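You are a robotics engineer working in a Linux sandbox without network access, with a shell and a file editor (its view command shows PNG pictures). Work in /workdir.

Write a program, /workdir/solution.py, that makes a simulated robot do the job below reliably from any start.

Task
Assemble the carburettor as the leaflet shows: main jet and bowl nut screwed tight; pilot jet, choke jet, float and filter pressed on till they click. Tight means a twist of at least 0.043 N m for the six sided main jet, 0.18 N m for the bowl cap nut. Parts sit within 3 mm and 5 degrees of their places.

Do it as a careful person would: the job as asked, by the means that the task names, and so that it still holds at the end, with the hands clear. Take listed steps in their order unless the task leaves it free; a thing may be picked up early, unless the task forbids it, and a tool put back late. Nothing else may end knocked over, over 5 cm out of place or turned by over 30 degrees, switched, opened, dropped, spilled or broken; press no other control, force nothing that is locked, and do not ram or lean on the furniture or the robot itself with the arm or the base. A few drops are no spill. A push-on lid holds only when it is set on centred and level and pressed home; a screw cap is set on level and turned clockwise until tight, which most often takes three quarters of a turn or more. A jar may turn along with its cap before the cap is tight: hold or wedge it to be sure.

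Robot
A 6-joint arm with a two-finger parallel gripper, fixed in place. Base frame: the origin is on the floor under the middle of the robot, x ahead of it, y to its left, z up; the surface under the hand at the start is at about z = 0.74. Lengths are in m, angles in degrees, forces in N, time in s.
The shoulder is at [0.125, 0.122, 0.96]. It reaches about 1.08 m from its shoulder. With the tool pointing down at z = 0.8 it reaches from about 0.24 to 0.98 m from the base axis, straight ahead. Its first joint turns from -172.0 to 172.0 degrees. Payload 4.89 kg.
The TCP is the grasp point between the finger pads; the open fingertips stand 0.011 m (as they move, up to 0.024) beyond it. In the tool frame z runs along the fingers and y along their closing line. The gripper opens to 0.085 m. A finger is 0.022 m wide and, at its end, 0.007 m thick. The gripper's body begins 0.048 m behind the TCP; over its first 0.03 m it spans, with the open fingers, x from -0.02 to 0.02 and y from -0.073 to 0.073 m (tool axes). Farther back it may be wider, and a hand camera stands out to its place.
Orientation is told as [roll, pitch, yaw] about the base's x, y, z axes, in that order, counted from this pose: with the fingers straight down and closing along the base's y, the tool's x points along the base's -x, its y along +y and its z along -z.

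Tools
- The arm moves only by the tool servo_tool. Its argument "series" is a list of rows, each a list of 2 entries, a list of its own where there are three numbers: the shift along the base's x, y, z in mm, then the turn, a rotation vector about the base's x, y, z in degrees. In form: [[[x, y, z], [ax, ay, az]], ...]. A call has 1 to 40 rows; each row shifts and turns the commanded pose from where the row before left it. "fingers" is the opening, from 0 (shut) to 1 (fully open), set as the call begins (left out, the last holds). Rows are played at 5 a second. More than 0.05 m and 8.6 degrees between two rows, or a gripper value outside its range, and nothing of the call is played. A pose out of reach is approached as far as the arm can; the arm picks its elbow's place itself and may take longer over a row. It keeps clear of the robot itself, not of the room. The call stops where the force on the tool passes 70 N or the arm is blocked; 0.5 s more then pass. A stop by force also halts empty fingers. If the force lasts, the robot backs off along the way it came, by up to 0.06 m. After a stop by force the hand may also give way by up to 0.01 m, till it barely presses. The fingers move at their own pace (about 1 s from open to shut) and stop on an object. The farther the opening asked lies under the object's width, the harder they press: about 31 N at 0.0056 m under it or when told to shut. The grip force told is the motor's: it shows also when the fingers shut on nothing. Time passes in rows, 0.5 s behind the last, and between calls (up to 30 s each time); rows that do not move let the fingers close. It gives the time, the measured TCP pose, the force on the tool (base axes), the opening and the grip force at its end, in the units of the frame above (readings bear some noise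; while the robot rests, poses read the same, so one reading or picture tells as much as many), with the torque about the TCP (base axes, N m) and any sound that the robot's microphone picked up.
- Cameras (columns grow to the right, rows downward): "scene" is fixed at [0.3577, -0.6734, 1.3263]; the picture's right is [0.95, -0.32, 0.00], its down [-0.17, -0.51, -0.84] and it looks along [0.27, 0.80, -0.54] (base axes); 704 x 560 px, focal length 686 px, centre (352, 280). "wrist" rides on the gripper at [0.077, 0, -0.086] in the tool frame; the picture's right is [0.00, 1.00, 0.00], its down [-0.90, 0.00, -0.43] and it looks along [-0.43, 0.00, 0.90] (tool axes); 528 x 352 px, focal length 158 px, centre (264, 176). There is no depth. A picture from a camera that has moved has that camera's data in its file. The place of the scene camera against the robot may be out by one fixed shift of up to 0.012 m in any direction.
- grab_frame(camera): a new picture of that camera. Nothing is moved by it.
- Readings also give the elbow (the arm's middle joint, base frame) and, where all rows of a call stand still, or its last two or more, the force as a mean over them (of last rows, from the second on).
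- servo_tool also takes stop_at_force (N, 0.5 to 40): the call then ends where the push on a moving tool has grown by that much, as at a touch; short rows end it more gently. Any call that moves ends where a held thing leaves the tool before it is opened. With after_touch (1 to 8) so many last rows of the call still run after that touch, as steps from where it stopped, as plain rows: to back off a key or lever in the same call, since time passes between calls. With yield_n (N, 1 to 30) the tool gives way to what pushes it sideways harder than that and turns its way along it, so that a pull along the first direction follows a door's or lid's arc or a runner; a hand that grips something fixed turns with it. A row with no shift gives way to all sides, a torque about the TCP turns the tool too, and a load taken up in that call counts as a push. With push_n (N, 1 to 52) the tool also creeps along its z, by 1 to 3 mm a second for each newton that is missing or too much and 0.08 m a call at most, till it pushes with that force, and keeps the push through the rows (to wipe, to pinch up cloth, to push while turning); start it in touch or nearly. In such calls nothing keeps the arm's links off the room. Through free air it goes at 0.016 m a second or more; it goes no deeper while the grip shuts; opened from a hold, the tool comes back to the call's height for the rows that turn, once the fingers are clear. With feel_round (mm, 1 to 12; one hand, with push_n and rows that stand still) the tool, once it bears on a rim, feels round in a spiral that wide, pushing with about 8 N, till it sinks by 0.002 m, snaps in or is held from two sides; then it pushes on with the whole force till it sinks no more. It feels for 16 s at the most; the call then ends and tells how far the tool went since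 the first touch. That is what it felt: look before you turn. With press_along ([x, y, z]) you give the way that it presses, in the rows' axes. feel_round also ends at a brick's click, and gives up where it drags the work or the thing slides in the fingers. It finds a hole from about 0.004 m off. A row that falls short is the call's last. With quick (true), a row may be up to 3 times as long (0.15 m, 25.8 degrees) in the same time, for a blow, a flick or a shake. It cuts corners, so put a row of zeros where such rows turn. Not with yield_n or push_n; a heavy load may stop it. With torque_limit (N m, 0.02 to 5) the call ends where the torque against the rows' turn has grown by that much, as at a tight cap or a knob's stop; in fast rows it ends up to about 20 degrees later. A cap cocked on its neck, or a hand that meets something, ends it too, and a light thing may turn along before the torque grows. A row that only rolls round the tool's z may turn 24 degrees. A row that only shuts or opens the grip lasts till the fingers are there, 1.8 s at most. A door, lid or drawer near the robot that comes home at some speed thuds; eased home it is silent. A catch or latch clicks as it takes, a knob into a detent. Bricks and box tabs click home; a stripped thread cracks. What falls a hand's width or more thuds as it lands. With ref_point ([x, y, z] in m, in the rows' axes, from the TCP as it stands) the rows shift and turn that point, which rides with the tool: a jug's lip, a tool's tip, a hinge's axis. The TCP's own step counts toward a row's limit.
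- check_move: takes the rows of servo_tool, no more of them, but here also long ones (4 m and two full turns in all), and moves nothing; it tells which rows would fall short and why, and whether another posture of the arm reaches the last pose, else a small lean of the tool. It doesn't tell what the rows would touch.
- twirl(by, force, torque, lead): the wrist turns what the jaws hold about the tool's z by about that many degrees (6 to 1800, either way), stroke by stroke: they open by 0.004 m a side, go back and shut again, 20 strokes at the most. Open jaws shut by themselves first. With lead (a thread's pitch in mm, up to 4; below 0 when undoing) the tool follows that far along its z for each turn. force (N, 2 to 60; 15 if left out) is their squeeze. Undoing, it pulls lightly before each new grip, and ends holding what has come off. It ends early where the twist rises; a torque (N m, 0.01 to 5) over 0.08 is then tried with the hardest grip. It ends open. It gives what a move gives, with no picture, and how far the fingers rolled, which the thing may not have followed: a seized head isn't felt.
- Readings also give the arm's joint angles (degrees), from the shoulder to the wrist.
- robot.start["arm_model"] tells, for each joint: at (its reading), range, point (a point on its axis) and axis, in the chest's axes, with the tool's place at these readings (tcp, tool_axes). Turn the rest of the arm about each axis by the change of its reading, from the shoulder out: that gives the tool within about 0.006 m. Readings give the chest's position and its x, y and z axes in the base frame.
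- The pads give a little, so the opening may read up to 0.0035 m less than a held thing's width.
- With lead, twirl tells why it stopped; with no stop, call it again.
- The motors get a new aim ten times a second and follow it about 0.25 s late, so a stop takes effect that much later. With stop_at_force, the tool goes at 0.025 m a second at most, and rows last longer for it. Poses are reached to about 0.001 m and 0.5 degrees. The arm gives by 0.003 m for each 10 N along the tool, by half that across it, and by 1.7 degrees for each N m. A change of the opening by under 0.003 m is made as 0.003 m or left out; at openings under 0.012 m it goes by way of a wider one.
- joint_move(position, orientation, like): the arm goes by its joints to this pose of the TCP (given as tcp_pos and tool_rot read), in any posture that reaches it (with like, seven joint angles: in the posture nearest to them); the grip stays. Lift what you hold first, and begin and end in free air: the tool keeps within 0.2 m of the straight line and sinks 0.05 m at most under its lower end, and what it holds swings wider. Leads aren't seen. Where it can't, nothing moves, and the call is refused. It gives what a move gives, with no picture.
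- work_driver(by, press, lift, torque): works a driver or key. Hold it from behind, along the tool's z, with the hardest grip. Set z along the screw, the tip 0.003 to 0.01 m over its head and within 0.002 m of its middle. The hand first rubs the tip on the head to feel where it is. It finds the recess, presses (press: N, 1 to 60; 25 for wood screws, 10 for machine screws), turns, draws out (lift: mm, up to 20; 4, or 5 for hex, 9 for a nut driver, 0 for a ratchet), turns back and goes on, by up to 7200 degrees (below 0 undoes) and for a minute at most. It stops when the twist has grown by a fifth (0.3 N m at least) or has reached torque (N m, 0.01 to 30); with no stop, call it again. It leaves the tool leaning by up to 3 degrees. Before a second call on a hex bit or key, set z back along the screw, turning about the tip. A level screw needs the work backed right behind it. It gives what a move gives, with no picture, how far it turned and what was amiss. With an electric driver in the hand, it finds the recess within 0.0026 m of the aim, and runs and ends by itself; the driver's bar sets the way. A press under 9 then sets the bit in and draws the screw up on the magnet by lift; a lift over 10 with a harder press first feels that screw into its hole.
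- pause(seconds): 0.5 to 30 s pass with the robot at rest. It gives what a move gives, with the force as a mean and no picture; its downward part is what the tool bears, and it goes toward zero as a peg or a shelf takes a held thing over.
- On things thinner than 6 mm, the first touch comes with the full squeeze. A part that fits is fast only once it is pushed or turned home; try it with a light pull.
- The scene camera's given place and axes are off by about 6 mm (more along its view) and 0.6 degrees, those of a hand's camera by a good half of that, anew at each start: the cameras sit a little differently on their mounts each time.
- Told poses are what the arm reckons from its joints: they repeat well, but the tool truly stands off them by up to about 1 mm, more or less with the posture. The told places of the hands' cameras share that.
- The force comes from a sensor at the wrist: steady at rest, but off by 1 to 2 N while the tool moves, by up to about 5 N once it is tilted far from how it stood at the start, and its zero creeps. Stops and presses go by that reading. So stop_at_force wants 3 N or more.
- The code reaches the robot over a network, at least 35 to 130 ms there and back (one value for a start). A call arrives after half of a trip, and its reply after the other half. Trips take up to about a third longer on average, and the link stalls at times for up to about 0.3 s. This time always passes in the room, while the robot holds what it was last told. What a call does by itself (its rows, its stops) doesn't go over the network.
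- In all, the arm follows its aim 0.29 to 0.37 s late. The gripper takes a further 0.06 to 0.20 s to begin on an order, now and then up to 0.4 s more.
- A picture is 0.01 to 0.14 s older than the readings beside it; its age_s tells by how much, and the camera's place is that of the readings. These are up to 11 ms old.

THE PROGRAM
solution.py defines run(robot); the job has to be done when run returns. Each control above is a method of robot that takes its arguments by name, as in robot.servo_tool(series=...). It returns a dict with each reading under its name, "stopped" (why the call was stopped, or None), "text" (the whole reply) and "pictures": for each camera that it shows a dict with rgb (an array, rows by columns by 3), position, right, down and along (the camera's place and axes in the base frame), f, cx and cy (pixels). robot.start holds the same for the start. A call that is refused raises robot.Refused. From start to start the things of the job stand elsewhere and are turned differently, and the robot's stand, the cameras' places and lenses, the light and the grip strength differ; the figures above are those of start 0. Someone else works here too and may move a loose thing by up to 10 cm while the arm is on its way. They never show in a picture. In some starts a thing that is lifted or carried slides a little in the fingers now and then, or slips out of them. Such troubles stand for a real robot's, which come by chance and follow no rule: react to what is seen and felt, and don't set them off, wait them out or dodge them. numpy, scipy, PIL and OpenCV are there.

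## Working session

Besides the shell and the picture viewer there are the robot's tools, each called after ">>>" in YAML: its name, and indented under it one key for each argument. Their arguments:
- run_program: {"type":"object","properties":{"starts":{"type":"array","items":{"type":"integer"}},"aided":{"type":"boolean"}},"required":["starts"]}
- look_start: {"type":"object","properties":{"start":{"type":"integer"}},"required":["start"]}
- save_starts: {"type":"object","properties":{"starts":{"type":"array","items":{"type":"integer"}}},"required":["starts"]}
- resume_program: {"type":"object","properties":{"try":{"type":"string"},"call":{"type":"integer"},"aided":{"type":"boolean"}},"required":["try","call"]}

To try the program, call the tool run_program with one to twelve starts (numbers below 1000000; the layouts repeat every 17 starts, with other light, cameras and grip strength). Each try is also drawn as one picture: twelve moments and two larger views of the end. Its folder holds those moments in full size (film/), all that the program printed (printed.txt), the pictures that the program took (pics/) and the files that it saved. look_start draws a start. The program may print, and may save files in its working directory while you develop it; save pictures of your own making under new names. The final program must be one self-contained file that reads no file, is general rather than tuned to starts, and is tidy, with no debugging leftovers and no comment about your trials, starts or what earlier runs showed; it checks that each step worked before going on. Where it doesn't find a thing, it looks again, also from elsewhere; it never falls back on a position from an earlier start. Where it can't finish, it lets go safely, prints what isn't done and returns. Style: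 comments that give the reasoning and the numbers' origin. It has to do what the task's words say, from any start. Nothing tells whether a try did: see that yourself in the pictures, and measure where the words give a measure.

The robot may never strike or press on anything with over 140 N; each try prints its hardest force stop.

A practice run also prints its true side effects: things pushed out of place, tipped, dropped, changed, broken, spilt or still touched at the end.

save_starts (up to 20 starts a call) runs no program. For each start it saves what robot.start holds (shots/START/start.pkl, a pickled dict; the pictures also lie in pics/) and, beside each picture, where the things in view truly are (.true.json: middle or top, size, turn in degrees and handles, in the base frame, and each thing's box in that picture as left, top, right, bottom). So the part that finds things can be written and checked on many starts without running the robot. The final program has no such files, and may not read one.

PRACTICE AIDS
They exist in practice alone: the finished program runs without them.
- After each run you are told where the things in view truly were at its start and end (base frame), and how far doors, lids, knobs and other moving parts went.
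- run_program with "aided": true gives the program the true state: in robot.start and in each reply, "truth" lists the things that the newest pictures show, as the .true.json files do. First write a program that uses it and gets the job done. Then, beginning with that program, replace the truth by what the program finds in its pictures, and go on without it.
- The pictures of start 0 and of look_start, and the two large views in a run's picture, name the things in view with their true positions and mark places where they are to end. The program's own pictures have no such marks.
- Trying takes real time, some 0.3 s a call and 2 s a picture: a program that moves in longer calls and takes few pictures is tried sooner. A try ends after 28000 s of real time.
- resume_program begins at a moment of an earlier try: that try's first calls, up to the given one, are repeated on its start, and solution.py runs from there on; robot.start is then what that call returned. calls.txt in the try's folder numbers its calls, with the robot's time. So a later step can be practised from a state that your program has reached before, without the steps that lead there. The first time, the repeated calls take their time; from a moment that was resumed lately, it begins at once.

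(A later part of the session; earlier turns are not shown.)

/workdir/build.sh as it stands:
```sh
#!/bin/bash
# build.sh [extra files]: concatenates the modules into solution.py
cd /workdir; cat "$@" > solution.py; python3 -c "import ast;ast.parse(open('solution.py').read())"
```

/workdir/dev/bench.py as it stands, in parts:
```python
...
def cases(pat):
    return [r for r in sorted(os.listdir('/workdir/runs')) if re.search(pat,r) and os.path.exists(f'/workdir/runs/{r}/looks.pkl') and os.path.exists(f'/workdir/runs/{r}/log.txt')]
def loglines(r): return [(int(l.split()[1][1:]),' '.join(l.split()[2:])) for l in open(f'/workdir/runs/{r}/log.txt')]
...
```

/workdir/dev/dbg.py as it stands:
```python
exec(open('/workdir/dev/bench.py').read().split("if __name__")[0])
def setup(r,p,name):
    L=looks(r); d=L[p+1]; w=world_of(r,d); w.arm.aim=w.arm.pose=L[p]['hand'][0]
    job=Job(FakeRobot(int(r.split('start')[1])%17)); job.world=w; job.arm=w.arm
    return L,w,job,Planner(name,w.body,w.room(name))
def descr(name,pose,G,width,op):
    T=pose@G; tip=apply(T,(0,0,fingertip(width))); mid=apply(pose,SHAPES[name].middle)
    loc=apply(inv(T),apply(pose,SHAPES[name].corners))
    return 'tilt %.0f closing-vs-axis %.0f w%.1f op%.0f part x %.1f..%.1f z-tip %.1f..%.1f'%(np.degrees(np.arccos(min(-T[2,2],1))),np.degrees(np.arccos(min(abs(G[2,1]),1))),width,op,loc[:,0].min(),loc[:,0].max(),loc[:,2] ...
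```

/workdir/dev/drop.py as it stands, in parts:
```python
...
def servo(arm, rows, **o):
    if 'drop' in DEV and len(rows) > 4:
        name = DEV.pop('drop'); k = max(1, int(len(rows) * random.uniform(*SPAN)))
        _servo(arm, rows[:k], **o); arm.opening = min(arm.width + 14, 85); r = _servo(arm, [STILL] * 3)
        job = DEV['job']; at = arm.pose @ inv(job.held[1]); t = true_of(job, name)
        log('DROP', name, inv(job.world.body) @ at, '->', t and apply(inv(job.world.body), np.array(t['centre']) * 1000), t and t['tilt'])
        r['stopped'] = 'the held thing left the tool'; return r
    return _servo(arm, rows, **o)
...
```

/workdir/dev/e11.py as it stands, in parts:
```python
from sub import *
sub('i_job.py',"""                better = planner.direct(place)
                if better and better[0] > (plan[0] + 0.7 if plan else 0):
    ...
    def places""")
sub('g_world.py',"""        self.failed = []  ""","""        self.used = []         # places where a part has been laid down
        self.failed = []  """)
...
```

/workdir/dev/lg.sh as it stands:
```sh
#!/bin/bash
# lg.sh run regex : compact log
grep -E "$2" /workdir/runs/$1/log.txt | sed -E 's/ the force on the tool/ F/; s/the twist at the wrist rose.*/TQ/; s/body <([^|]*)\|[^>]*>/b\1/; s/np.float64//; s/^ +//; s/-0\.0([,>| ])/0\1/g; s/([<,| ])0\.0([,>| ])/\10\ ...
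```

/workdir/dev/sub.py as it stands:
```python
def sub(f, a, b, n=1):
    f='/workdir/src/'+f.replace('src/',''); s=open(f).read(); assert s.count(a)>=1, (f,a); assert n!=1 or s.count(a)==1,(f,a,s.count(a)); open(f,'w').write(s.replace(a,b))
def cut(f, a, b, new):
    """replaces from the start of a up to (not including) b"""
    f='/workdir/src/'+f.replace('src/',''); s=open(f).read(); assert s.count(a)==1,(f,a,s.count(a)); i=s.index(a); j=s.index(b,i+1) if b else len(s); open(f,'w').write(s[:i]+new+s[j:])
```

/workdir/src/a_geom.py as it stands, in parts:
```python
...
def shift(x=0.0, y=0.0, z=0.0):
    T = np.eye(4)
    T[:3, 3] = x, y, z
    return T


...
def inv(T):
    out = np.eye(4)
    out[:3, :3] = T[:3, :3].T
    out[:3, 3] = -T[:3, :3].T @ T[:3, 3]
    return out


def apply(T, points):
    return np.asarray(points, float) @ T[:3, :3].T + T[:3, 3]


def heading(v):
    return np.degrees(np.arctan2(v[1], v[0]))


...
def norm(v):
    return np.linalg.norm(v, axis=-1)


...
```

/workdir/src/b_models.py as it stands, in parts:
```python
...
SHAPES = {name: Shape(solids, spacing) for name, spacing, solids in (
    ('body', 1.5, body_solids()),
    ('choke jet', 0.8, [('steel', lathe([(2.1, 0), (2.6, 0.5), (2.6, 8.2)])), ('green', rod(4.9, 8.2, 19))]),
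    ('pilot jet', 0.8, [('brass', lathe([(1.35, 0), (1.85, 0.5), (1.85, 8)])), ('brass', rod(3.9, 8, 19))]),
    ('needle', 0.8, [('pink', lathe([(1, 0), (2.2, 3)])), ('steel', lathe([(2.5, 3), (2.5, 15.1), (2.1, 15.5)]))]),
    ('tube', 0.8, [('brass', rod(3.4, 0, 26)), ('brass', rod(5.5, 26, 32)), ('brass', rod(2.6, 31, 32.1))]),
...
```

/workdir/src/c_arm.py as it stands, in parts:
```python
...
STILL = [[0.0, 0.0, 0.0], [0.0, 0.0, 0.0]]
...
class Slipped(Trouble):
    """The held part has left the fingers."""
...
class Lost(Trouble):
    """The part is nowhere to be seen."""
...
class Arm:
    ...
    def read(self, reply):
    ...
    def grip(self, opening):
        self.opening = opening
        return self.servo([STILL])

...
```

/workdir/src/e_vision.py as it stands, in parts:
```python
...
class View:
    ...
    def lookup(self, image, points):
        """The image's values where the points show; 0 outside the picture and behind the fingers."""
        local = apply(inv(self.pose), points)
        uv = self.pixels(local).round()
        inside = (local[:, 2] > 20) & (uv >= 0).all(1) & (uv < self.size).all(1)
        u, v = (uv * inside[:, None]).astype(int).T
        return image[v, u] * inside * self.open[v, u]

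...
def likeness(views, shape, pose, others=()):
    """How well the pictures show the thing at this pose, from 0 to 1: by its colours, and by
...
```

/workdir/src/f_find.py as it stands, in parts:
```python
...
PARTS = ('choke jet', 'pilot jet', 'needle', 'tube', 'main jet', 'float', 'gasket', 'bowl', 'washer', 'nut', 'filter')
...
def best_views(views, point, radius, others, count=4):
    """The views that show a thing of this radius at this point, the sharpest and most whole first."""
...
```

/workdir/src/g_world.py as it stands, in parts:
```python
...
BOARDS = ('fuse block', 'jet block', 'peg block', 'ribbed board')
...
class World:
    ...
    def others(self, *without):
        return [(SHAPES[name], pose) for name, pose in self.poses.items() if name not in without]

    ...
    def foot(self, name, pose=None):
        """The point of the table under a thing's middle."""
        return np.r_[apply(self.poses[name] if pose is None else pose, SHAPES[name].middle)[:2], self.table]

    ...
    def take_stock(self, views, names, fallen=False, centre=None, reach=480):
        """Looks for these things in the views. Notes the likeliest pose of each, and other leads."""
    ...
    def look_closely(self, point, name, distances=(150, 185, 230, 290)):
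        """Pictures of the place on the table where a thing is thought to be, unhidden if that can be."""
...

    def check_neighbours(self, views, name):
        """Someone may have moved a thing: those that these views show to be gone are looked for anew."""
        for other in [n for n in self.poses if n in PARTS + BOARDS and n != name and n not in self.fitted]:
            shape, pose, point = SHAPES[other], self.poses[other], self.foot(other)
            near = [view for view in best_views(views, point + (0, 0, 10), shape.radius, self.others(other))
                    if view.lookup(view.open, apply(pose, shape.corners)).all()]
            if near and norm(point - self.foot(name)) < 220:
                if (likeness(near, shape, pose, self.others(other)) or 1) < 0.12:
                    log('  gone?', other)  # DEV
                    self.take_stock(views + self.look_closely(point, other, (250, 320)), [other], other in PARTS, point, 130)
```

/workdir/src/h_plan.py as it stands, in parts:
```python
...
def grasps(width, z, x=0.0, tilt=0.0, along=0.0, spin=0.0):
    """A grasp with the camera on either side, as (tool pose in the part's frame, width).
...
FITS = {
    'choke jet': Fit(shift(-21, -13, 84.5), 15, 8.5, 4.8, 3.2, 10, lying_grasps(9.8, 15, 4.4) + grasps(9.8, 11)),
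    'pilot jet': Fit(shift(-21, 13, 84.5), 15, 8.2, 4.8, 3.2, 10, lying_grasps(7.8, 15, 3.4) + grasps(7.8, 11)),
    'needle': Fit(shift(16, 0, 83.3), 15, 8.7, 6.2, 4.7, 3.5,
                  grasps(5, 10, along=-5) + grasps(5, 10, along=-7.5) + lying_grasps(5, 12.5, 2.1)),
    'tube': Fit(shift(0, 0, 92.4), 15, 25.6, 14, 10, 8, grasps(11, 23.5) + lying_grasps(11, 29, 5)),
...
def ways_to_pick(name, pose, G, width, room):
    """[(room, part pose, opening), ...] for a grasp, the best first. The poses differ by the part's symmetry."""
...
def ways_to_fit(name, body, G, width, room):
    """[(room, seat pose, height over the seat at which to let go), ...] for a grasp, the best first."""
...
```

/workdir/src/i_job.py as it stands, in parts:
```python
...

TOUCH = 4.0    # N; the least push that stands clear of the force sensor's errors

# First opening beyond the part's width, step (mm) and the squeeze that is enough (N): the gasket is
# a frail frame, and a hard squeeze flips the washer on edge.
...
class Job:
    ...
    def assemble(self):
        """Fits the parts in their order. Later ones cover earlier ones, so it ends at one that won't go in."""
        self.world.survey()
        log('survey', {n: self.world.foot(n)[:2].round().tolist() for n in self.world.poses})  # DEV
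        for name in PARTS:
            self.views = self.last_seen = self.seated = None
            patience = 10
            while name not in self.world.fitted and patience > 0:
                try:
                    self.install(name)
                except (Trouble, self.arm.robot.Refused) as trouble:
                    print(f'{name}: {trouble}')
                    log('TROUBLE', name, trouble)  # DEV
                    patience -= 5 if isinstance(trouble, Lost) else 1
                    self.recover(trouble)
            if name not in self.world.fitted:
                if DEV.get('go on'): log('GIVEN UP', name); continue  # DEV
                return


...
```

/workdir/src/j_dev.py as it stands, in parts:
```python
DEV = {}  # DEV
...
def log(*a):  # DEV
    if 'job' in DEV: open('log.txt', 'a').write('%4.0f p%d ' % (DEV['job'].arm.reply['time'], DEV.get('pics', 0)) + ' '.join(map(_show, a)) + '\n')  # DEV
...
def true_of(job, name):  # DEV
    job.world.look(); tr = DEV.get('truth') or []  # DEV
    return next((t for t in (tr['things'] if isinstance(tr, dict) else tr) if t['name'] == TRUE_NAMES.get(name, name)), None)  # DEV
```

```bash
cat /tmp/bash_jobs.1000/1fcea8d686bf/stdout /tmp/bash_jobs.1000/1fcea8d686bf/stderr
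```

```text
choke jet 16 / 80 [([-6.0, 53.0, 25.0], 180), ([22.0, 14.0, 11.0], 90), ([-20.0, 15.0, 11.0], 90), ([5.0, 46.0, 11.0], 90), ([-18.0, -45.0, 25.0], 180), ([-38.0, -36.0, 11.0], 90), ([64.0, -131.0, 19.0], 180)]
pilot jet 25 / 80 [([41.0, -17.0, 10.0], 90), ([28.0, -23.0, 10.0], 90), ([63.0, 149.0, 4.0], 90), ([-16.0, 17.0, 25.0], 180), ([61.0, 141.0, 4.0], 90), ([-15.0, 52.0, 10.0], 90), ([17.0, 52.0, 6.0], 0)]
needle 9 / 60 [([9.0, 49.0, 8.0], 90), ([6.0, 47.0, 9.0], 90), ([-2.0, 34.0, 22.0], 180), ([62.0, -19.0, 2.0], 90), ([-1.0, -45.0, 8.0], 90), ([21.0, 5.0, 9.0], 90), ([-16.0, 34.0, 21.0], 180)]
tube 9 / 60 [([-40.0, 15.0, 38.0], 180), ([46.0, 13.0, 9.0], 85), ([19.0, 58.0, 38.0], 180), ([-23.0, 46.0, 9.0], 85), ([-1.0, 24.0, 9.0], 85), ([9.0, 71.0, 9.0], 85), ([46.0, 37.0, 9.0], 85)]
main jet 13 / 60 [([-26.0, -36.0, 10.0], 90), ([-5.0, 45.0, 19.0], 180), ([80.0, 11.0, 4.0], 90), ([3.0, 23.0, 6.0], 0), ([-12.0, 21.0, 19.0], 180), ([-4.0, -43.0, 10.0], 90), ([-111.0, -141.0, -0.0], 0)]
float 1 / 60 [([16.0, 35.0, 25.0], 180)]
gasket 23 / 60 [([-43.0, -44.0, 6.0], 0), ([47.0, -6.0, 6.0], 0), ([6.0, 3.0, 6.0], 0), ([-20.0, -58.0, 6.0], 0), ([-3.0, 3.0, 6.0], 0), ([-5.0, -2.0, 6.0], 0), ([-30.0, -61.0, 6.0], 0)]
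bowl 0 / 60 []
washer 11 / 60 [([-9.0, 45.0, 6.0], 0), ([37.0, 32.0, 6.0], 0), ([19.0, 33.0, 6.0], 0), ([44.0, -14.0, 6.0], 0), ([20.0, 25.0, 6.0], 0), ([37.0, -24.0, 6.0], 0), ([-32.0, -0.0, 6.0], 0)]
nut 7 / 60 [([-33.0, 10.0, 6.0], 0), ([-33.0, -1.0, 6.0], 0), ([-35.0, 3.0, 6.0], 0), ([-32.0, -16.0, 6.0], 0), ([9.0, -54.0, 29.0], 180), ([-6.0, -32.0, 6.0], 0), ([0.0, -47.0, 17.0], 90)]
filter 8 / 60 [([39.0, -68.0, 17.0], 90), ([36.0, -16.0, 17.0], 90), ([30.0, -29.0, 6.0], 0), ([23.0, 54.0, 17.0], 90), ([55.0, -3.0, 17.0], 90), ([-6.0, -21.0, 17.0], 90), ([19.0, -53.0, 17.0], 90)]

real	21m17.489s
user	39m50.572s
sys	1m22.689s
```

```bash
cd /workdir; for f in runs/0{29,31,32,37,42}_*/log.txt; do grep SLIP $f | sed -E "s#^ *#$(basename $(dirname $f)) #; s/\|[^>]*>/>/" ; done | cut -c1-110
```

```text
037_start19 284 p35 SLIP tube <38.8,146.9,92.7> TRUE -23.1,45.0,-105.5 tilt 87
037_start19 314 p42 SLIP tube <32.1,189.1,146.9> TRUE -32.8,3.0,-145.1 tilt 87
037_start19 673 p70 SLIP bowl <-177.7,-178.3,22.7> TRUE 2.1,2.2,-23.0 tilt 0
037_start25 747 p72 SLIP washer <-12.9,26.7,149.5> TRUE -9.9,52.5,-150.2 tilt 0
037_start25 876 p82 SLIP washer <-51.9,110.5,102.4> TRUE -107.5,48.9,-95.1 tilt 153
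037_start28 1048 p93 SLIP bowl <60.1,-160.5,97.5> TRUE 13.8,2.5,-66.2 tilt 1
037_start28 1745 p160 SLIP bowl <60.1,-160.1,91.4> TRUE -8.2,7.2,-60.1 tilt 0
037_start32 800 p73 SLIP bowl <-39.5,-160.2,97.6> TRUE 87.6,32.9,-64.6 tilt 178
037_start32 848 p80 SLIP bowl <9.0,-140.8,96.2> TRUE 9.2,2.4,-64.2 tilt 180
037_start32 991 p92 SLIP bowl <-0.4,-0.9,130.4> TRUE 0.1,-0.4,4.5 tilt 171
042_start19 241 p33 SLIP needle <79.1,225.8,20.4> TRUE 0.0,-0.2,-20.8 tilt 0
042_start19 276 p40 SLIP needle <75.5,213.8,59.1> TRUE 2.6,5.8,-64.5 tilt 90
042_start28 107 p20 SLIP choke jet <-19.9,-12.7,145.3> TRUE 119.0,135.9,-150.2 tilt 80
```

```bash
cd /workdir && python3 - <<'E'
import sys; sys.path.insert(0,'dev')
from sub import sub, cut
cut('g_world.py','    def check_neighbours(',None,'''    def check_neighbours(self, views, name):
        """Someone may have moved a thing: those that these views show to be gone are looked for anew."""
        for other in [n for n in self.poses if n in PARTS + BOARDS and n != name and n not in self.fitted]:
            shape, pose, point = SHAPES[other], self.poses[other], self.foot(other)
            near = [view for view in best_views(views, point + (0, 0, 10), shape.radius, self.others(other))
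                    if view.lookup(view.open, apply(pose, shape.corners)).all()]
            if (near and norm(point - self.foot(name)) < 220
                    and (likeness(near, shape, pose, self.others(other)) or 1) < 0.12):
                log('  gone?', other)  # DEV
                wider = views + self.look_closely(point, other, (250, 320))
                # A part that isn't found again here is looked for when its turn comes.
                if other in PARTS:
                    del self.poses[other]
                self.take_stock(wider, [other], other in PARTS, point, 130)
''')
sub('i_job.py','            patience = 10\n','            patience = PATIENCE\n')
sub('i_job.py','''TOUCH = 4.0    # N; the least push that stands clear of the force sensor's errors
''','''TOUCH = 4.0    # N; the least push that stands clear of the force sensor's errors
PATIENCE = 12  # mishaps that one part may have; a search of the whole bench in vain counts as five
''')
E
cat > dev/drop2.py <<'E'
import random
_carry = Job.carry
DROPPED = {}
def carry(job, goal):
    name = job.held[0]; arm = job.arm; w = job.world
    if DROPPED.get(name, 0) >= TIMES or name not in DROP or norm((goal @ inv(job.held[1]) - w.body)[:2, 3]) > 60: return _carry(job, goal)
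    DROPPED[name] = DROPPED.get(name, 0) + 1
    back = (arm.pose - goal)[:3, 3] * (1, 1, 0); s = random.uniform(-45, 45)
    _carry(job, shift(*back / norm(back) * max(s, 0) + (0, 0, 45 + min(s, 0))) @ goal)
    at = arm.pose @ inv(job.held[1]); arm.grip(min(arm.width + 8, 85)); arm.servo([STILL] * 4); t = true_of(job, name)
    log('DROP', name, (inv(w.body) @ at)[:3, 3], '->', t and apply(inv(w.body), np.array(t['centre']) * 1000), t and t['tilt'])
    raise Slipped('dropped')
Job.carry = carry
DROP, TIMES, PATIENCE = PARTS, 2, 6
DEV['go on'] = True
_detour = Job.detour
def detour(job, planner, pose, plan):
    d = _detour(job, planner, pose, plan)
    if d is None and plan is None: raise Lost('no pick')
    return d
Job.detour = detour
E
./build.sh src/[a-j]_*.py dev/drop2.py
```

```text
(no output)
```

>>> run_program:
  starts: [1,6]
  aided: true

```text
start 1: the program ran to its end; ended at 3572 s after 1529 calls; force stops 0; side effects: none; picture: runs/046_start1/film.png
truly, at the start (base frame, m): emulsion tube middle [0.833, 0.175, 0.756], turned 50.0 degrees; bowl gasket middle [0.668, -0.132, 0.755], turned -79.0 degrees; drilled float bowl middle [0.767, -0.065, 0.756], turned -55.0 degrees; fibre washer middle [0.653, 0.259, 0.758], turned -73.0 degrees; pilot jet middle [0.824, 0.081, 0.744], turned 16.0 degrees; choke jet middle [0.637, 0.052, 0.745], turned 177.0 degrees; six sided main jet middle [0.831, 0.002, 0.744], turned 63.0 degrees; twin float middle [0.537, 0.122, 0.749], turned 82.0 degrees; bowl cap nut middle [0.564, -0.031, 0.751], turned 45.0 degrees; fuel filter middle [0.555, -0.2, 0.751], turned -131.0 degrees; jet block middle [0.616, 0.295, 0.748], turned -73.0 degrees; ribbed board middle [0.668, -0.132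, 0.747], turned -79.0 degrees; carburettor leaflet middle [0.968, 0.147, 0.873], turned -92.0 degrees
truly, at the end (base frame, m): float needle middle [0.621, -0.259, 0.742], turned 93.0 degrees; bowl gasket middle [0.687, -0.007, 0.774], turned -177.0 degrees; drilled float bowl middle [0.7, 0.06, 0.836], turned 91.0 degrees; bowl cap nut middle [0.7, 0.06, 0.869], turned 55.0 degrees; fuel filter middle [0.726, 0.01, 0.84], turned -176.0 degrees; ribbed board middle [0.668, -0.133, 0.747], turned -79.0 degrees; carburettor leaflet middle [0.968, 0.147, 0.873], turned -92.0 degrees; peg block middle [0.74, -0.21, 0.748], turned -90.0 degrees; jet block middle [0.616, 0.295, 0.748], turned -73.0 degrees; fifteen amp fuse middle [0.707, -0.34, 0.759], turned -90.0 degrees; ten amp fuse middle [0.653, -0.34, 0.759], turned -90.0 degrees; twenty amp fuse middle [0.707, -0.37, 0.759], turned -90.0 degrees; thirty amp fuse middle [0.653, -0.37, 0.759], turned -90.0 degrees; slotted block middle [0.68, -0.385, 0.748], turned -90.0 degrees; fifteen amp fuse middle [0.707, -0.4, 0.759], turned -90.0 degrees
choke jet: dropped
choke jet: it was not found on the bench
pilot jet: dropped
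pilot jet: it was not found on the bench
needle: dropped
needle: the hand has no room to take it
needle: it slipped out of the fingers
needle: it slipped out of the fingers
needle: it slipped out of the fingers
needle: the hand has no room to take it
tube: dropped
tube: dropped
main jet: dropped
main jet: dropped
main jet: no pick
float: dropped
float: dropped
gasket: it slipped out of the fingers
gasket: it was not found on the bench
bowl: dropped
bowl: the fingers met something above it
bowl: dropped
bowl: no pick
washer: dropped
washer: it was not found on the bench
nut: dropped
nut: it was not found on the bench
filter: dropped
filter: dropped
filter: the fingers met something above it
Not fitted: choke jet, pilot jet, needle, main jet, gasket, bowl, washer, nut

start 6: the program ran to its end; ended at 2556 s after 1198 calls; force stops 0; side effects: none; picture: runs/046_start6/film.png
truly, at the start (base frame, m): float needle middle [0.78, -0.267, 0.748], turned 25.0 degrees; emulsion tube middle [0.603, 0.069, 0.756], turned -5.0 degrees; bowl gasket middle [0.659, -0.329, 0.755], turned -99.0 degrees; drilled float bowl middle [0.598, -0.136, 0.756], turned -129.0 degrees; fibre washer middle [0.746, 0.048, 0.758], turned -93.0 degrees; pilot jet middle [0.844, -0.181, 0.744], turned -98.0 degrees; choke jet middle [0.695, -0.045, 0.745], turned -145.0 degrees; six sided main jet middle [0.68, -0.006, 0.744], turned -102.0 degrees; twin float middle [0.841, 0.01, 0.749], turned -139.0 degrees; bowl cap nut middle [0.6, -0.405, 0.751], turned -43.0 degrees; fuel filter middle [0.82, -0.504, 0.751], turned 171.0 degrees
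truly, at the end (base frame, m): bowl gasket middle [0.749, -0.136, 0.824], turned 88.0 degrees; drilled float bowl middle [0.751, -0.14, 0.841], turned -99.0 degrees; bowl cap nut middle [0.75, -0.139, 0.87], turned -34.0 degrees; fuel filter middle [0.776, -0.19, 0.841], turned -98.0 degrees; carburettor leaflet middle [1.016, -0.159, 0.873], turned -87.0 degrees; jet block middle [0.723, 0.094, 0.748], turned -93.0 degrees; ribbed board middle [0.659, -0.329, 0.747], turned -99.0 degrees; peg block middle [0.79, -0.41, 0.748], turned -90.0 degrees
choke jet: dropped
choke jet: it was not found on the bench
pilot jet: dropped
pilot jet: it was not found on the bench
needle: dropped
needle: no pick
tube: dropped
tube: dropped
main jet: dropped
main jet: dropped
float: dropped
float: no pick
gasket: dropped
gasket: it slipped out of the fingers
gasket: the fingers did not close on it
gasket: it slipped out of the fingers
gasket: the fingers did not close on it
gasket: dropped
bowl: dropped
bowl: no pick
washer: dropped
washer: it was not found on the bench
nut: dropped
nut: it was not found on the bench
filter: dropped
filter: it was not found on the bench
Not fitted: choke jet, pilot jet, needle, float, gasket, bowl, washer, nut, filter
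```

```bash
cd /workdir; for s in 1 6; do echo == $s; dev/lg.sh 046_start$s 'DROP|GIVEN|SLIP gasket|done' 125 | sed -E 's/<[^>]*\|[^>]*> ->/->/'; done
```

```text
== 1
157 p24 DROP choke jet -20.8,-12.0,106.4 -> -21.1,-13.1,95.3 0
243 p53 GIVEN UP choke jet
323 p62 DROP pilot jet -20.1,13.0,98.7 -> -21.0,12.9,95.3 0
451 p97 GIVEN UP pilot jet
477 p102 DROP needle 32.1,23.0,143.1 -> None None
1701 p185 GIVEN UP needle
1733 p190 DROP tube 20.3,17.2,169.5 -> -64.0,-4.1,3.3 86
1850 p202 DROP tube -31.2,-8.5,169.2 -> -79.1,-28.1,3.3 87
1975 p214 done tube
2013 p219 DROP main jet 14.2,-7.4,176.4 -> -102.2,-158.1,3.3 90
2062 p229 DROP main jet 0.2,0.3,154.1 -> 0,-0.2,128.3 0
2169 p260 GIVEN UP main jet
2240 p269 DROP float -16.1,14.8,145.8 -> -193.0,-1.0,8.3 0
2322 p281 DROP float -19.7,-0.5,145.2 -> -80.0,-6.1,8.3 0
2461 p293 done float
2504 p298 SLIP gasket <-1.5,-12.1,134.8|0.1,-0.1,-90.1> TRUE -5.5,-54.1,-101.2 tilt 79
2585 p324 GIVEN UP gasket
2612 p329 DROP bowl 19.3,-36.6,183.7 -> 59.5,-428.2,28.3 90
2849 p358 DROP bowl 0.6,0.2,182.4 -> 0,-0.2,95.3 0
3120 p403 GIVEN UP bowl
3148 p408 DROP washer -0.4,-0.8,171.4 -> 0,-0.2,111.3 0
3222 p437 GIVEN UP washer
3248 p442 DROP nut 0.1,-0.6,162.3 -> 0,-0.2,128.3 0
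3345 p473 GIVEN UP nut
3377 p478 DROP filter 9.0,-71.9,136.0 -> -8.2,-153.2,10.3 90
3460 p490 DROP filter 19.5,-53.0,135.0 -> -56.2,-117.1,10.3 90
3570 p505 done filter
== 6
114 p20 DROP choke jet -21.3,-12.4,116.6 -> -20.9,-12.8,95.7 0
200 p49 GIVEN UP choke jet
285 p58 DROP pilot jet -13.5,-2.6,144.3 -> -10.8,12.1,87.7 90
396 p91 GIVEN UP pilot jet
425 p96 DROP needle 17.0,-12.9,142.8 -> 12.1,-14.0,86.7 90
716 p149 GIVEN UP needle
747 p154 DROP tube 0.4,-0.3,165.3 -> 34.6,108.9,3.7 87
796 p162 DROP tube 7.3,40.9,169.1 -> 110.2,16.6,3.7 87
932 p176 done tube
964 p181 DROP main jet -8.5,22.1,176.4 -> -121.7,42.6,3.7 90
1017 p189 DROP main jet 0,-0.4,175.2 -> 50.5,315.8,3.7 90
1246 p209 done main jet
1281 p214 DROP float 6.9,-0.6,128.8 -> 7.1,1.0,100.7 4
1359 p219 GIVEN UP float
1400 p224 DROP gasket -18.9,-38.9,135.2 -> -63.2,-69.7,5.7 169
1400 p225 SLIP gasket <-18.9,-38.9,135.1|-0.2,0,-90.0> TRUE -44.2,-31.0,-130.1 tilt 169
1475 p231 SLIP gasket <-63.0,-70.1,25.3|-15.4,1.2,174.0> TRUE -0.1,-0.6,-20.3 tilt 169
1637 p240 SLIP gasket <-61.6,-74.9,23.7|-4.9,-4.7,171.6> TRUE 1.5,-0.7,-20.7 tilt 175
1798 p250 DROP gasket -0.6,0.7,92.5 -> 0.1,3.1,82.7 175
1798 p251 SLIP gasket <-0.6,0.6,92.6|0,0.0,-89.8> TRUE 0.7,2.5,-10.6 tilt 175
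1800 p251 GIVEN UP gasket
1854 p258 DROP bowl 0.2,-0.8,158.6 -> 0.1,0.1,99.7 3
2102 p293 GIVEN UP bowl
2132 p298 DROP washer 0.1,-0.3,144.5 -> 0.1,1.1,116.7 2
2212 p327 GIVEN UP washer
2238 p332 DROP nut -0.1,-0.5,171.7 -> 0.1,0.1,128.7 0
2357 p365 GIVEN UP nut
2429 p374 DROP filter 25.4,-50.5,116.5 -> 25.9,-50.1,100.7 0
2554 p407 GIVEN UP filter
```

```bash
cd /workdir; dev/lg.sh 046_start1 '.' 140 | awk '$1>470 && $1<1705' | grep -v 'lifted\|last look\|LAG' | head -70
```

```text
477 p102 DROP needle 32.1,23.0,143.1 -> None None
477 p102 TROUBLE needle dropped
477 p103 SLIP needle <32.1,23.0,143.0|-0.1,-0.1,0.1> 
507 p107   see needle [0.59, 0.38, 0.31, 0.22]
507 p107 plan needle <787.0,42.3,743.2|18.9,-88.5,18.9> None
507 p107 detour <767.7,180.2,743.2|0,-90.0,0>
554 p108 felt -0.51
554 p108 at part <0.1,-0.5,0.2|0.2,0,0.0>  F
555 p108 grip needle 4.80 22.80
566 p109 laid needle -0.71
575 p111   see needle [0.6, 0.42, 0.33, 0.2]
575 p111 plan needle <768.2,180.0,743.2|-3.7,-89.9,-3.7> None
575 p111 detour <767.6,260.2,743.2|0,-90.0,0>
622 p112 felt -0.46
622 p112 at part <0.1,-0.5,0.3|-0.3,-0.1,0.1>  F
623 p112 grip needle 4.80 21.60
634 p113 laid needle -0.56
645 p115   see needle [0.5, 0.44, 0.29, 0.16]
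645 p115 plan needle <768.2,260.5,743.2|-0.4,-90.0,-0.4> None
645 p115 detour <767.6,300.2,743.2|0,-90.0,0>
691 p116 felt -0.56
691 p116 at part <0.3,0.4,0.2|-0.3,-0.2,0.3>  F
692 p116 grip needle 4.80 21.90
702 p117 laid needle -0.35
714 p119   see needle [0.58, 0.45, 0.31, 0.2]
714 p119 plan needle <768.3,300.6,743.2|-0.1,-90.0,-0.1> None
714 p119 detour <767.5,340.2,743.2|0,-90.0,0>
756 p120 felt -0.36
756 p120 at part <0.5,0.1,0|-0.3,0,0.2>  F
757 p120 grip needle 4.80 22.00
767 p121 laid needle -0.76
778 p123   see needle [0.56, 0.41, 0.25, 0.24]
778 p123 plan needle <767.9,340.6,743.2|-2.4,-90.0,-2.4> None
778 p123 detour <727.5,340.2,743.2|0,-90.0,0>
820 p124 felt -0.46
820 p124 at part <0.3,-0.4,0.2|0,0.2,-0.2>  F
821 p124 grip needle 4.80 22.60
832 p125 laid needle -0.46
843 p127   see needle [0.6, 0.44, 0.27, 0.24]
843 p127 plan needle <728.3,339.5,743.2|-2.4,-90.0,-2.4> None
843 p127 detour <727.6,300.2,743.2|0,-90.0,0>
885 p128 at part <0.4,-0.4,0.7|0.1,-0.2,0> None
886 p128 grip needle 4.80 22.30
896 p129 laid needle -0.00
899 p129 TROUBLE needle the hand has no room to take it
908 p131   see needle [0.59, 0.41, 0.33, 0.28]
908 p131 plan needle <727.0,299.4,743.2|-3.3,-90.0,-3.3> None
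908 p131 detour <716.0,173.5,743.2|-90.7,-52.4,-90.7>
953 p132 felt -0.46
953 p132 at part <0.4,0.1,0|-0.2,-0.1,-0.2>  F
955 p132 grip needle 4.80 21.80
956 p132 TROUBLE needle it slipped out of the fingers
956 p133 SLIP needle <26.9,239.4,21.8|-1.9,-90.1,-1.9> TRUE -2.0,-8.9,-19.4 tilt 90
975 p137   see needle [0.61, 0.39, 0.27, 0.26]
975 p137 plan needle <725.2,290.7,743.2|-1.8,-90.0,-1.8> None
975 p137 detour <716.0,173.5,743.2|-90.7,-52.4,-90.7>
1018 p138 felt -0.56
1018 p138 at part <-0.2,0.5,0.7|0.1,0.2,0>  F
1019 p138 grip needle 4.80 22.10
1034 p139 laid needle -0.36
1047 p141   see needle [0.67, 0.48, 0.4, 0.3]
1047 p141 plan needle <716.9,172.6,743.2|-92.0,-51.1,-92.0> None
1047 p141 detour <687.7,180.1,743.2|0,-90.0,0>
1091 p142 felt -0.36
1091 p142 at part <0.5,0.4,0|0.4,0.1,-0.1>  F
1092 p142 grip needle 4.80 22.50
1098 p143 TROUBLE needle it slipped out of the fingers
1098 p144 SLIP needle <1.1,116.2,60.9|-27.6,-64.0,-45.9> TRUE 13.6,-15.8,-61.5 tilt 90
1117 p148   see needle [0.46, 0.38, 0.26, 0.21]
1117 p148 plan needle <705.1,172.8,743.2|89.9,-53.2,89.9> None
```

```bash
cd /workdir/dev; cat > t28.py <<'E'
exec(open('/workdir/dev/dbg.py').read())
name='needle'; L,w,job,pl=setup('046_start1',111,name); pose=w.poses[name]
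for k,(G,width) in enumerate(FITS[name].grasps):
    f=ways_to_fit(name,w.body,G,width,pl.room)[:1]; p=ways_to_pick(name,pose,G,width,pl.room)[:1]
    print(k,'fit',[(round(float(x[0]),1),x[2],round(heading(-(inv(w.body)@x[1]@G)[:3,2]))) for x in f],'pick',[round(float(x[0]),1) for x in p])
print({n:(inv(w.body)@T)[:3,3].round().tolist() for n,T in w.poses.items() if 'leaf' in n})
for r in cases('^0(37|42|44)'):
    ps=[p for p,l in loglines(r) if l.startswith('plan needle')]
    if ps:
        L,w,job,pl=setup(r,ps[0],name)
        print(r,[round(float(x[0]),1) for G,width in FITS[name].grasps[4:] for x in ways_to_fit(name,w.body,G,width,pl.room)[:1]])
E
python3 t28.py
```

```text
0 fit [(-0.7, 4.7, 88)] pick []
1 fit [(-1.3, 4.7, 88)] pick []
2 fit [(-0.7, 4.7, 88)] pick []
3 fit [(-1.5, 4.7, 88)] pick []
4 fit [(-3.2, 0, -60)] pick [4.5]
5 fit [(-3.6, 0, 60)] pick [-99.5]
6 fit [(-3.2, 0, -60)] pick [-2.9]
7 fit [(-3.6, 0, 60)] pick [-99.5]
8 fit [(-3.3, 2.35, -60)] pick [4.5]
9 fit [(-3.7, 2.35, 60)] pick [-99.5]
10 fit [(-3.2, 0, -60)] pick [-18.5]
11 fit [(-3.6, 0, 60)] pick [-99.5]
12 fit [(-3.3, 2.35, -60)] pick [4.5]
13 fit [(-3.8, 2.35, 60)] pick [-99.5]
{'leaflet': [173.0, 92.0, 0.0], 'other leaflet': [140.0, -679.0, 0.0]}
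037_start19 [-3.2, -3.6, -3.2, -3.6, -3.3, -3.7, -3.2, -3.6, -3.3, -3.8]
037_start21 [-3.2, -3.6, -3.2, -3.6, -3.3, -3.7, -3.2, -3.6, -3.2, -3.8]
037_start23 [-3.1, -3.5, -3.2, -3.5, -3.4, -3.7, -3.2, -3.5, -3.3, -3.7]
037_start24 [-3.2, -3.6, -3.2, -3.5, -3.3, -3.7, -3.2, -3.5, -3.3, -3.7]
037_start25 [-3.1, -3.6, -3.2, -3.5, -3.2, -3.7, -3.2, -3.5, -3.2, -3.7]
037_start26 [-3.2, -3.6, -3.2, -3.5, -3.3, -3.7, -3.2, -3.5, -3.2, -3.7]
037_start28 [-3.2, -3.6, -3.2, -3.6, -3.3, -3.7, -3.2, -3.6, -3.2, -3.8]
037_start29 [-3.1, -3.5, -3.1, -3.5, -3.2, -3.7, -3.1, -3.5, -3.2, -3.7]
037_start31 [-3.1, -3.5, -3.1, -3.5, -3.2, -3.7, -3.2, -3.5, -3.2, -3.7]
037_start32 [-3.2, -3.6, -3.2, -3.6, -3.3, -3.7, -3.2, -3.6, -3.2, -3.8]
037_start33 [-3.2, -3.6, -3.2, -3.5, -3.3, -3.7, -3.2, -3.5, -3.2, -3.7]
037_start34 [-3.2, -3.6, -3.2, -3.5, -3.3, -3.7, -3.2, -3.5, -3.2, -3.7]
042_start19 [-3.2, -3.6, -3.2, -3.6, -3.3, -3.7, -3.2, -3.6, -3.3, -3.8]
042_start21 [-3.2, -3.6, -3.2, -3.6, -3.3, -3.7, -3.2, -3.6, -3.2, -3.8]
042_start24 [-3.2, -3.6, -3.2, -3.5, -3.3, -3.7, -3.2, -3.5, -3.3, -3.7]
042_start26 [-3.2, -3.6, -3.2, -3.5, -3.3, -3.7, -3.2, -3.5, -3.2, -3.7]
042_start28 [-3.2, -3.6, -3.2, -3.6, -3.3, -3.7, -3.2, -3.6, -3.2, -3.8]
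042_start31 [-3.1, -3.5, -3.1, -3.5, -3.2, -3.7, -3.2, -3.5, -3.2, -3.7]
042_start32 [-3.2, -3.6, -3.2, -3.6, -3.3, -3.7, -3.2, -3.6, -3.2, -3.8]
042_start33 [-3.2, -3.6, -3.2, -3.5, -3.3, -3.7, -3.2, -3.5, -3.2, -3.7]
```

```bash
cd /workdir; for r in 042_start19 043_start21 043_start22 043_start27 043_start33; do echo == $r; dev/lg.sh $r '.' 120 | awk '/done pilot/{f=1} /done needle|GIVEN UP needle/{print; exit} f' | grep 'plan\|detour\|laid\|offer\|feel\|TROUBLE\|done needle'; done
```

```text
== 042_start19
225 p31 plan needle <829.1,286.4,740.7|0,0,-0.1> ((2.3), 0)
241 p32 TROUBLE needle it slipped out of the fingers
255 p37 plan needle <828.6,285.9,740.7|0,0,-0.5> ((2.3), 0)
276 p39 TROUBLE needle it slipped out of the fingers
290 p44 plan needle <829.9,273.2,743.2|-66.1,-71.3,-66.1> None
290 p44 detour <813.7,293.6,743.2|-46.7,-80.9,-46.7>
343 p46 laid needle -0.11
418 p62 plan needle <807.5,307.8,743.2|89.8,-53.2,89.8> None
418 p62 detour <754.0,173.4,743.2|-46.7,-80.9,-46.7>
478 p64 laid needle 0.20
490 p66 plan needle <745.7,186.7,743.2|92.3,-50.9,92.3> None
490 p66 detour <774.0,173.5,743.2|-46.7,-80.9,-46.7>
549 p68 laid needle -0.21
561 p70 plan needle <775.8,174.6,743.2|-48.8,-80.1,-48.8> None
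561 p70 detour <770.2,180.2,740.7|0,0.0,165.0>
621 p72 laid needle 0.47
624 p72 TROUBLE needle the hand has no room to take it
633 p74 plan needle <769.1,181.6,740.7|0,0,-0.2> ((2.3), 0)
662 p77 offer needle 0.00 0 <-0.4,-0.1,4.0|0.3,0.3,0.2> -0.4,-0.6,0.1 None
677 p77 feel needle 0.44  F
678 p77 done needle
== 043_start21
352 p51 plan needle <463.0,2.2,740.1|0,0.0,-2.7> ((2.3), 0)
369 p54 TROUBLE needle it slipped out of the fingers
382 p59 plan needle <464.9,1.6,742.6|-10.8,-89.5,-10.8> None
382 p59 detour <534.2,5.9,742.6|46.7,-80.9,46.7>
432 p61 laid needle -0.30
442 p63 plan needle <534.0,5.4,742.6|43.2,-82.3,43.2> None
442 p63 detour <530.3,39.2,740.1|0,0.0,165.0>
501 p65 laid needle 0.78
513 p67 plan needle <529.5,37.6,740.1|0,0,0.8> ((2.3), 0)
547 p70 offer needle 0.00 0 <0,0.1,4.0|0.7,-1.2,-0.1> -0.8,-0.2,0.8 None
561 p70 feel needle 0.11  F
562 p70 done needle
== 043_start22
311 p47 plan needle <640.7,-177.1,740.2|0,0.0,0.7> ((2.4), 0)
325 p50 TROUBLE needle it slipped out of the fingers
345 p55 plan needle <640.8,-176.2,742.7|50.2,-79.5,50.2> None
345 p55 detour <634.1,-173.7,742.7|46.7,-80.9,46.7>
400 p57 laid needle -0.23
410 p59 plan needle <634.4,-173.1,742.7|45.0,-81.6,45.0> None
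410 p59 detour <630.4,-220.4,740.2|0,0.0,150.0>
461 p61 TROUBLE needle it slipped out of the fingers
480 p66 plan needle <637.2,-216.7,742.7|109.2,-31.3,109.2> None
480 p66 detour <634.3,-213.7,742.7|46.7,-80.9,46.7>
533 p68 laid needle -0.13
544 p70 plan needle <634.8,-214.9,742.7|46.7,-80.9,46.7> None
544 p70 detour <550.8,-340.7,740.2|0,0.0,135.0>
600 p72 laid needle 0.30
611 p74 plan needle <549.5,-341.1,740.2|0,0.0,0.5> ((2.4), 0)
628 p76 TROUBLE needle it slipped out of the fingers
645 p81 plan needle <568.1,-290.1,742.7|-90.5,-52.6,-90.5> None
645 p81 detour <518.7,-360.9,742.7|0,-90.0,0>
701 p83 laid needle -0.43
712 p85 plan needle <520.3,-361.6,742.7|-1.0,-90.0,-1.0> None
712 p85 detour <590.9,-360.6,740.2|0,0.0,135.0>
765 p87 laid needle 0.11
776 p89 plan needle <591.3,-360.0,740.2|0,0,1.1> ((2.4), 0)
805 p92 offer needle 0.00 0 <0.2,0.1,4.8|0.5,0.4,-0.2> 0.1,-0.4,1.9 None
818 p92 feel needle 0.35  F
820 p92 done needle
== 043_start27
477 p64 plan needle <573.0,-187.6,740.3|0,0.0,2.3> ((2.3), 0)
495 p67 TROUBLE needle it slipped out of the fingers
516 p72 plan needle <562.1,-180.4,742.8|-72.5,-67.2,-72.5> None
516 p72 detour <516.4,-186.6,742.8|23.5,-87.8,23.5>
570 p74 laid needle -0.82
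580 p76 plan needle <516.0,-187.5,742.8|21.0,-88.2,21.0> None
580 p76 detour <509.7,-230.5,740.3|0,0.0,135.0>
635 p78 laid needle 0.02
646 p80 plan needle <507.9,-230.4,740.3|0,0,0.1> ((2.3), 0)
674 p83 offer needle 0.00 0 <0.2,-0.2,4.6|-0.2,0.1,0> -0.3,0.5,0.7 None
686 p83 feel needle -0.33  F
687 p83 done needle
== 043_start33
437 p63 plan needle <624.1,285.5,740.5|0,0.0,-0.6> ((2.4), 0)
458 p66 TROUBLE needle it slipped out of the fingers
477 p71 plan needle <704.4,151.2,743.0|-61.0,-74.2,-61.0> None
477 p71 TROUBLE needle the hand has no room to take it
530 p79 plan needle <681.0,91.2,753.0|126.6,-1.5,126.6> None
530 p79 detour <563.3,266.5,743.0|64.2,-64.2,23.5>
588 p81 laid needle 0.70
598 p83 plan needle <562.3,267.6,743.0|48.8,-80.1,48.8> None
598 p83 detour <559.4,259.8,740.5|0,0,-165.0>
651 p85 laid needle 0.36
661 p87 plan needle <560.0,258.4,740.5|0,0,-1.2> ((2.4), 0)
692 p90 offer needle 0.00 0 <-0.1,0,4.7|-0.1,0.3,0> 0.7,-1.2,1.5 None
704 p90 feel needle 0.20  F
705 p90 done needle
```

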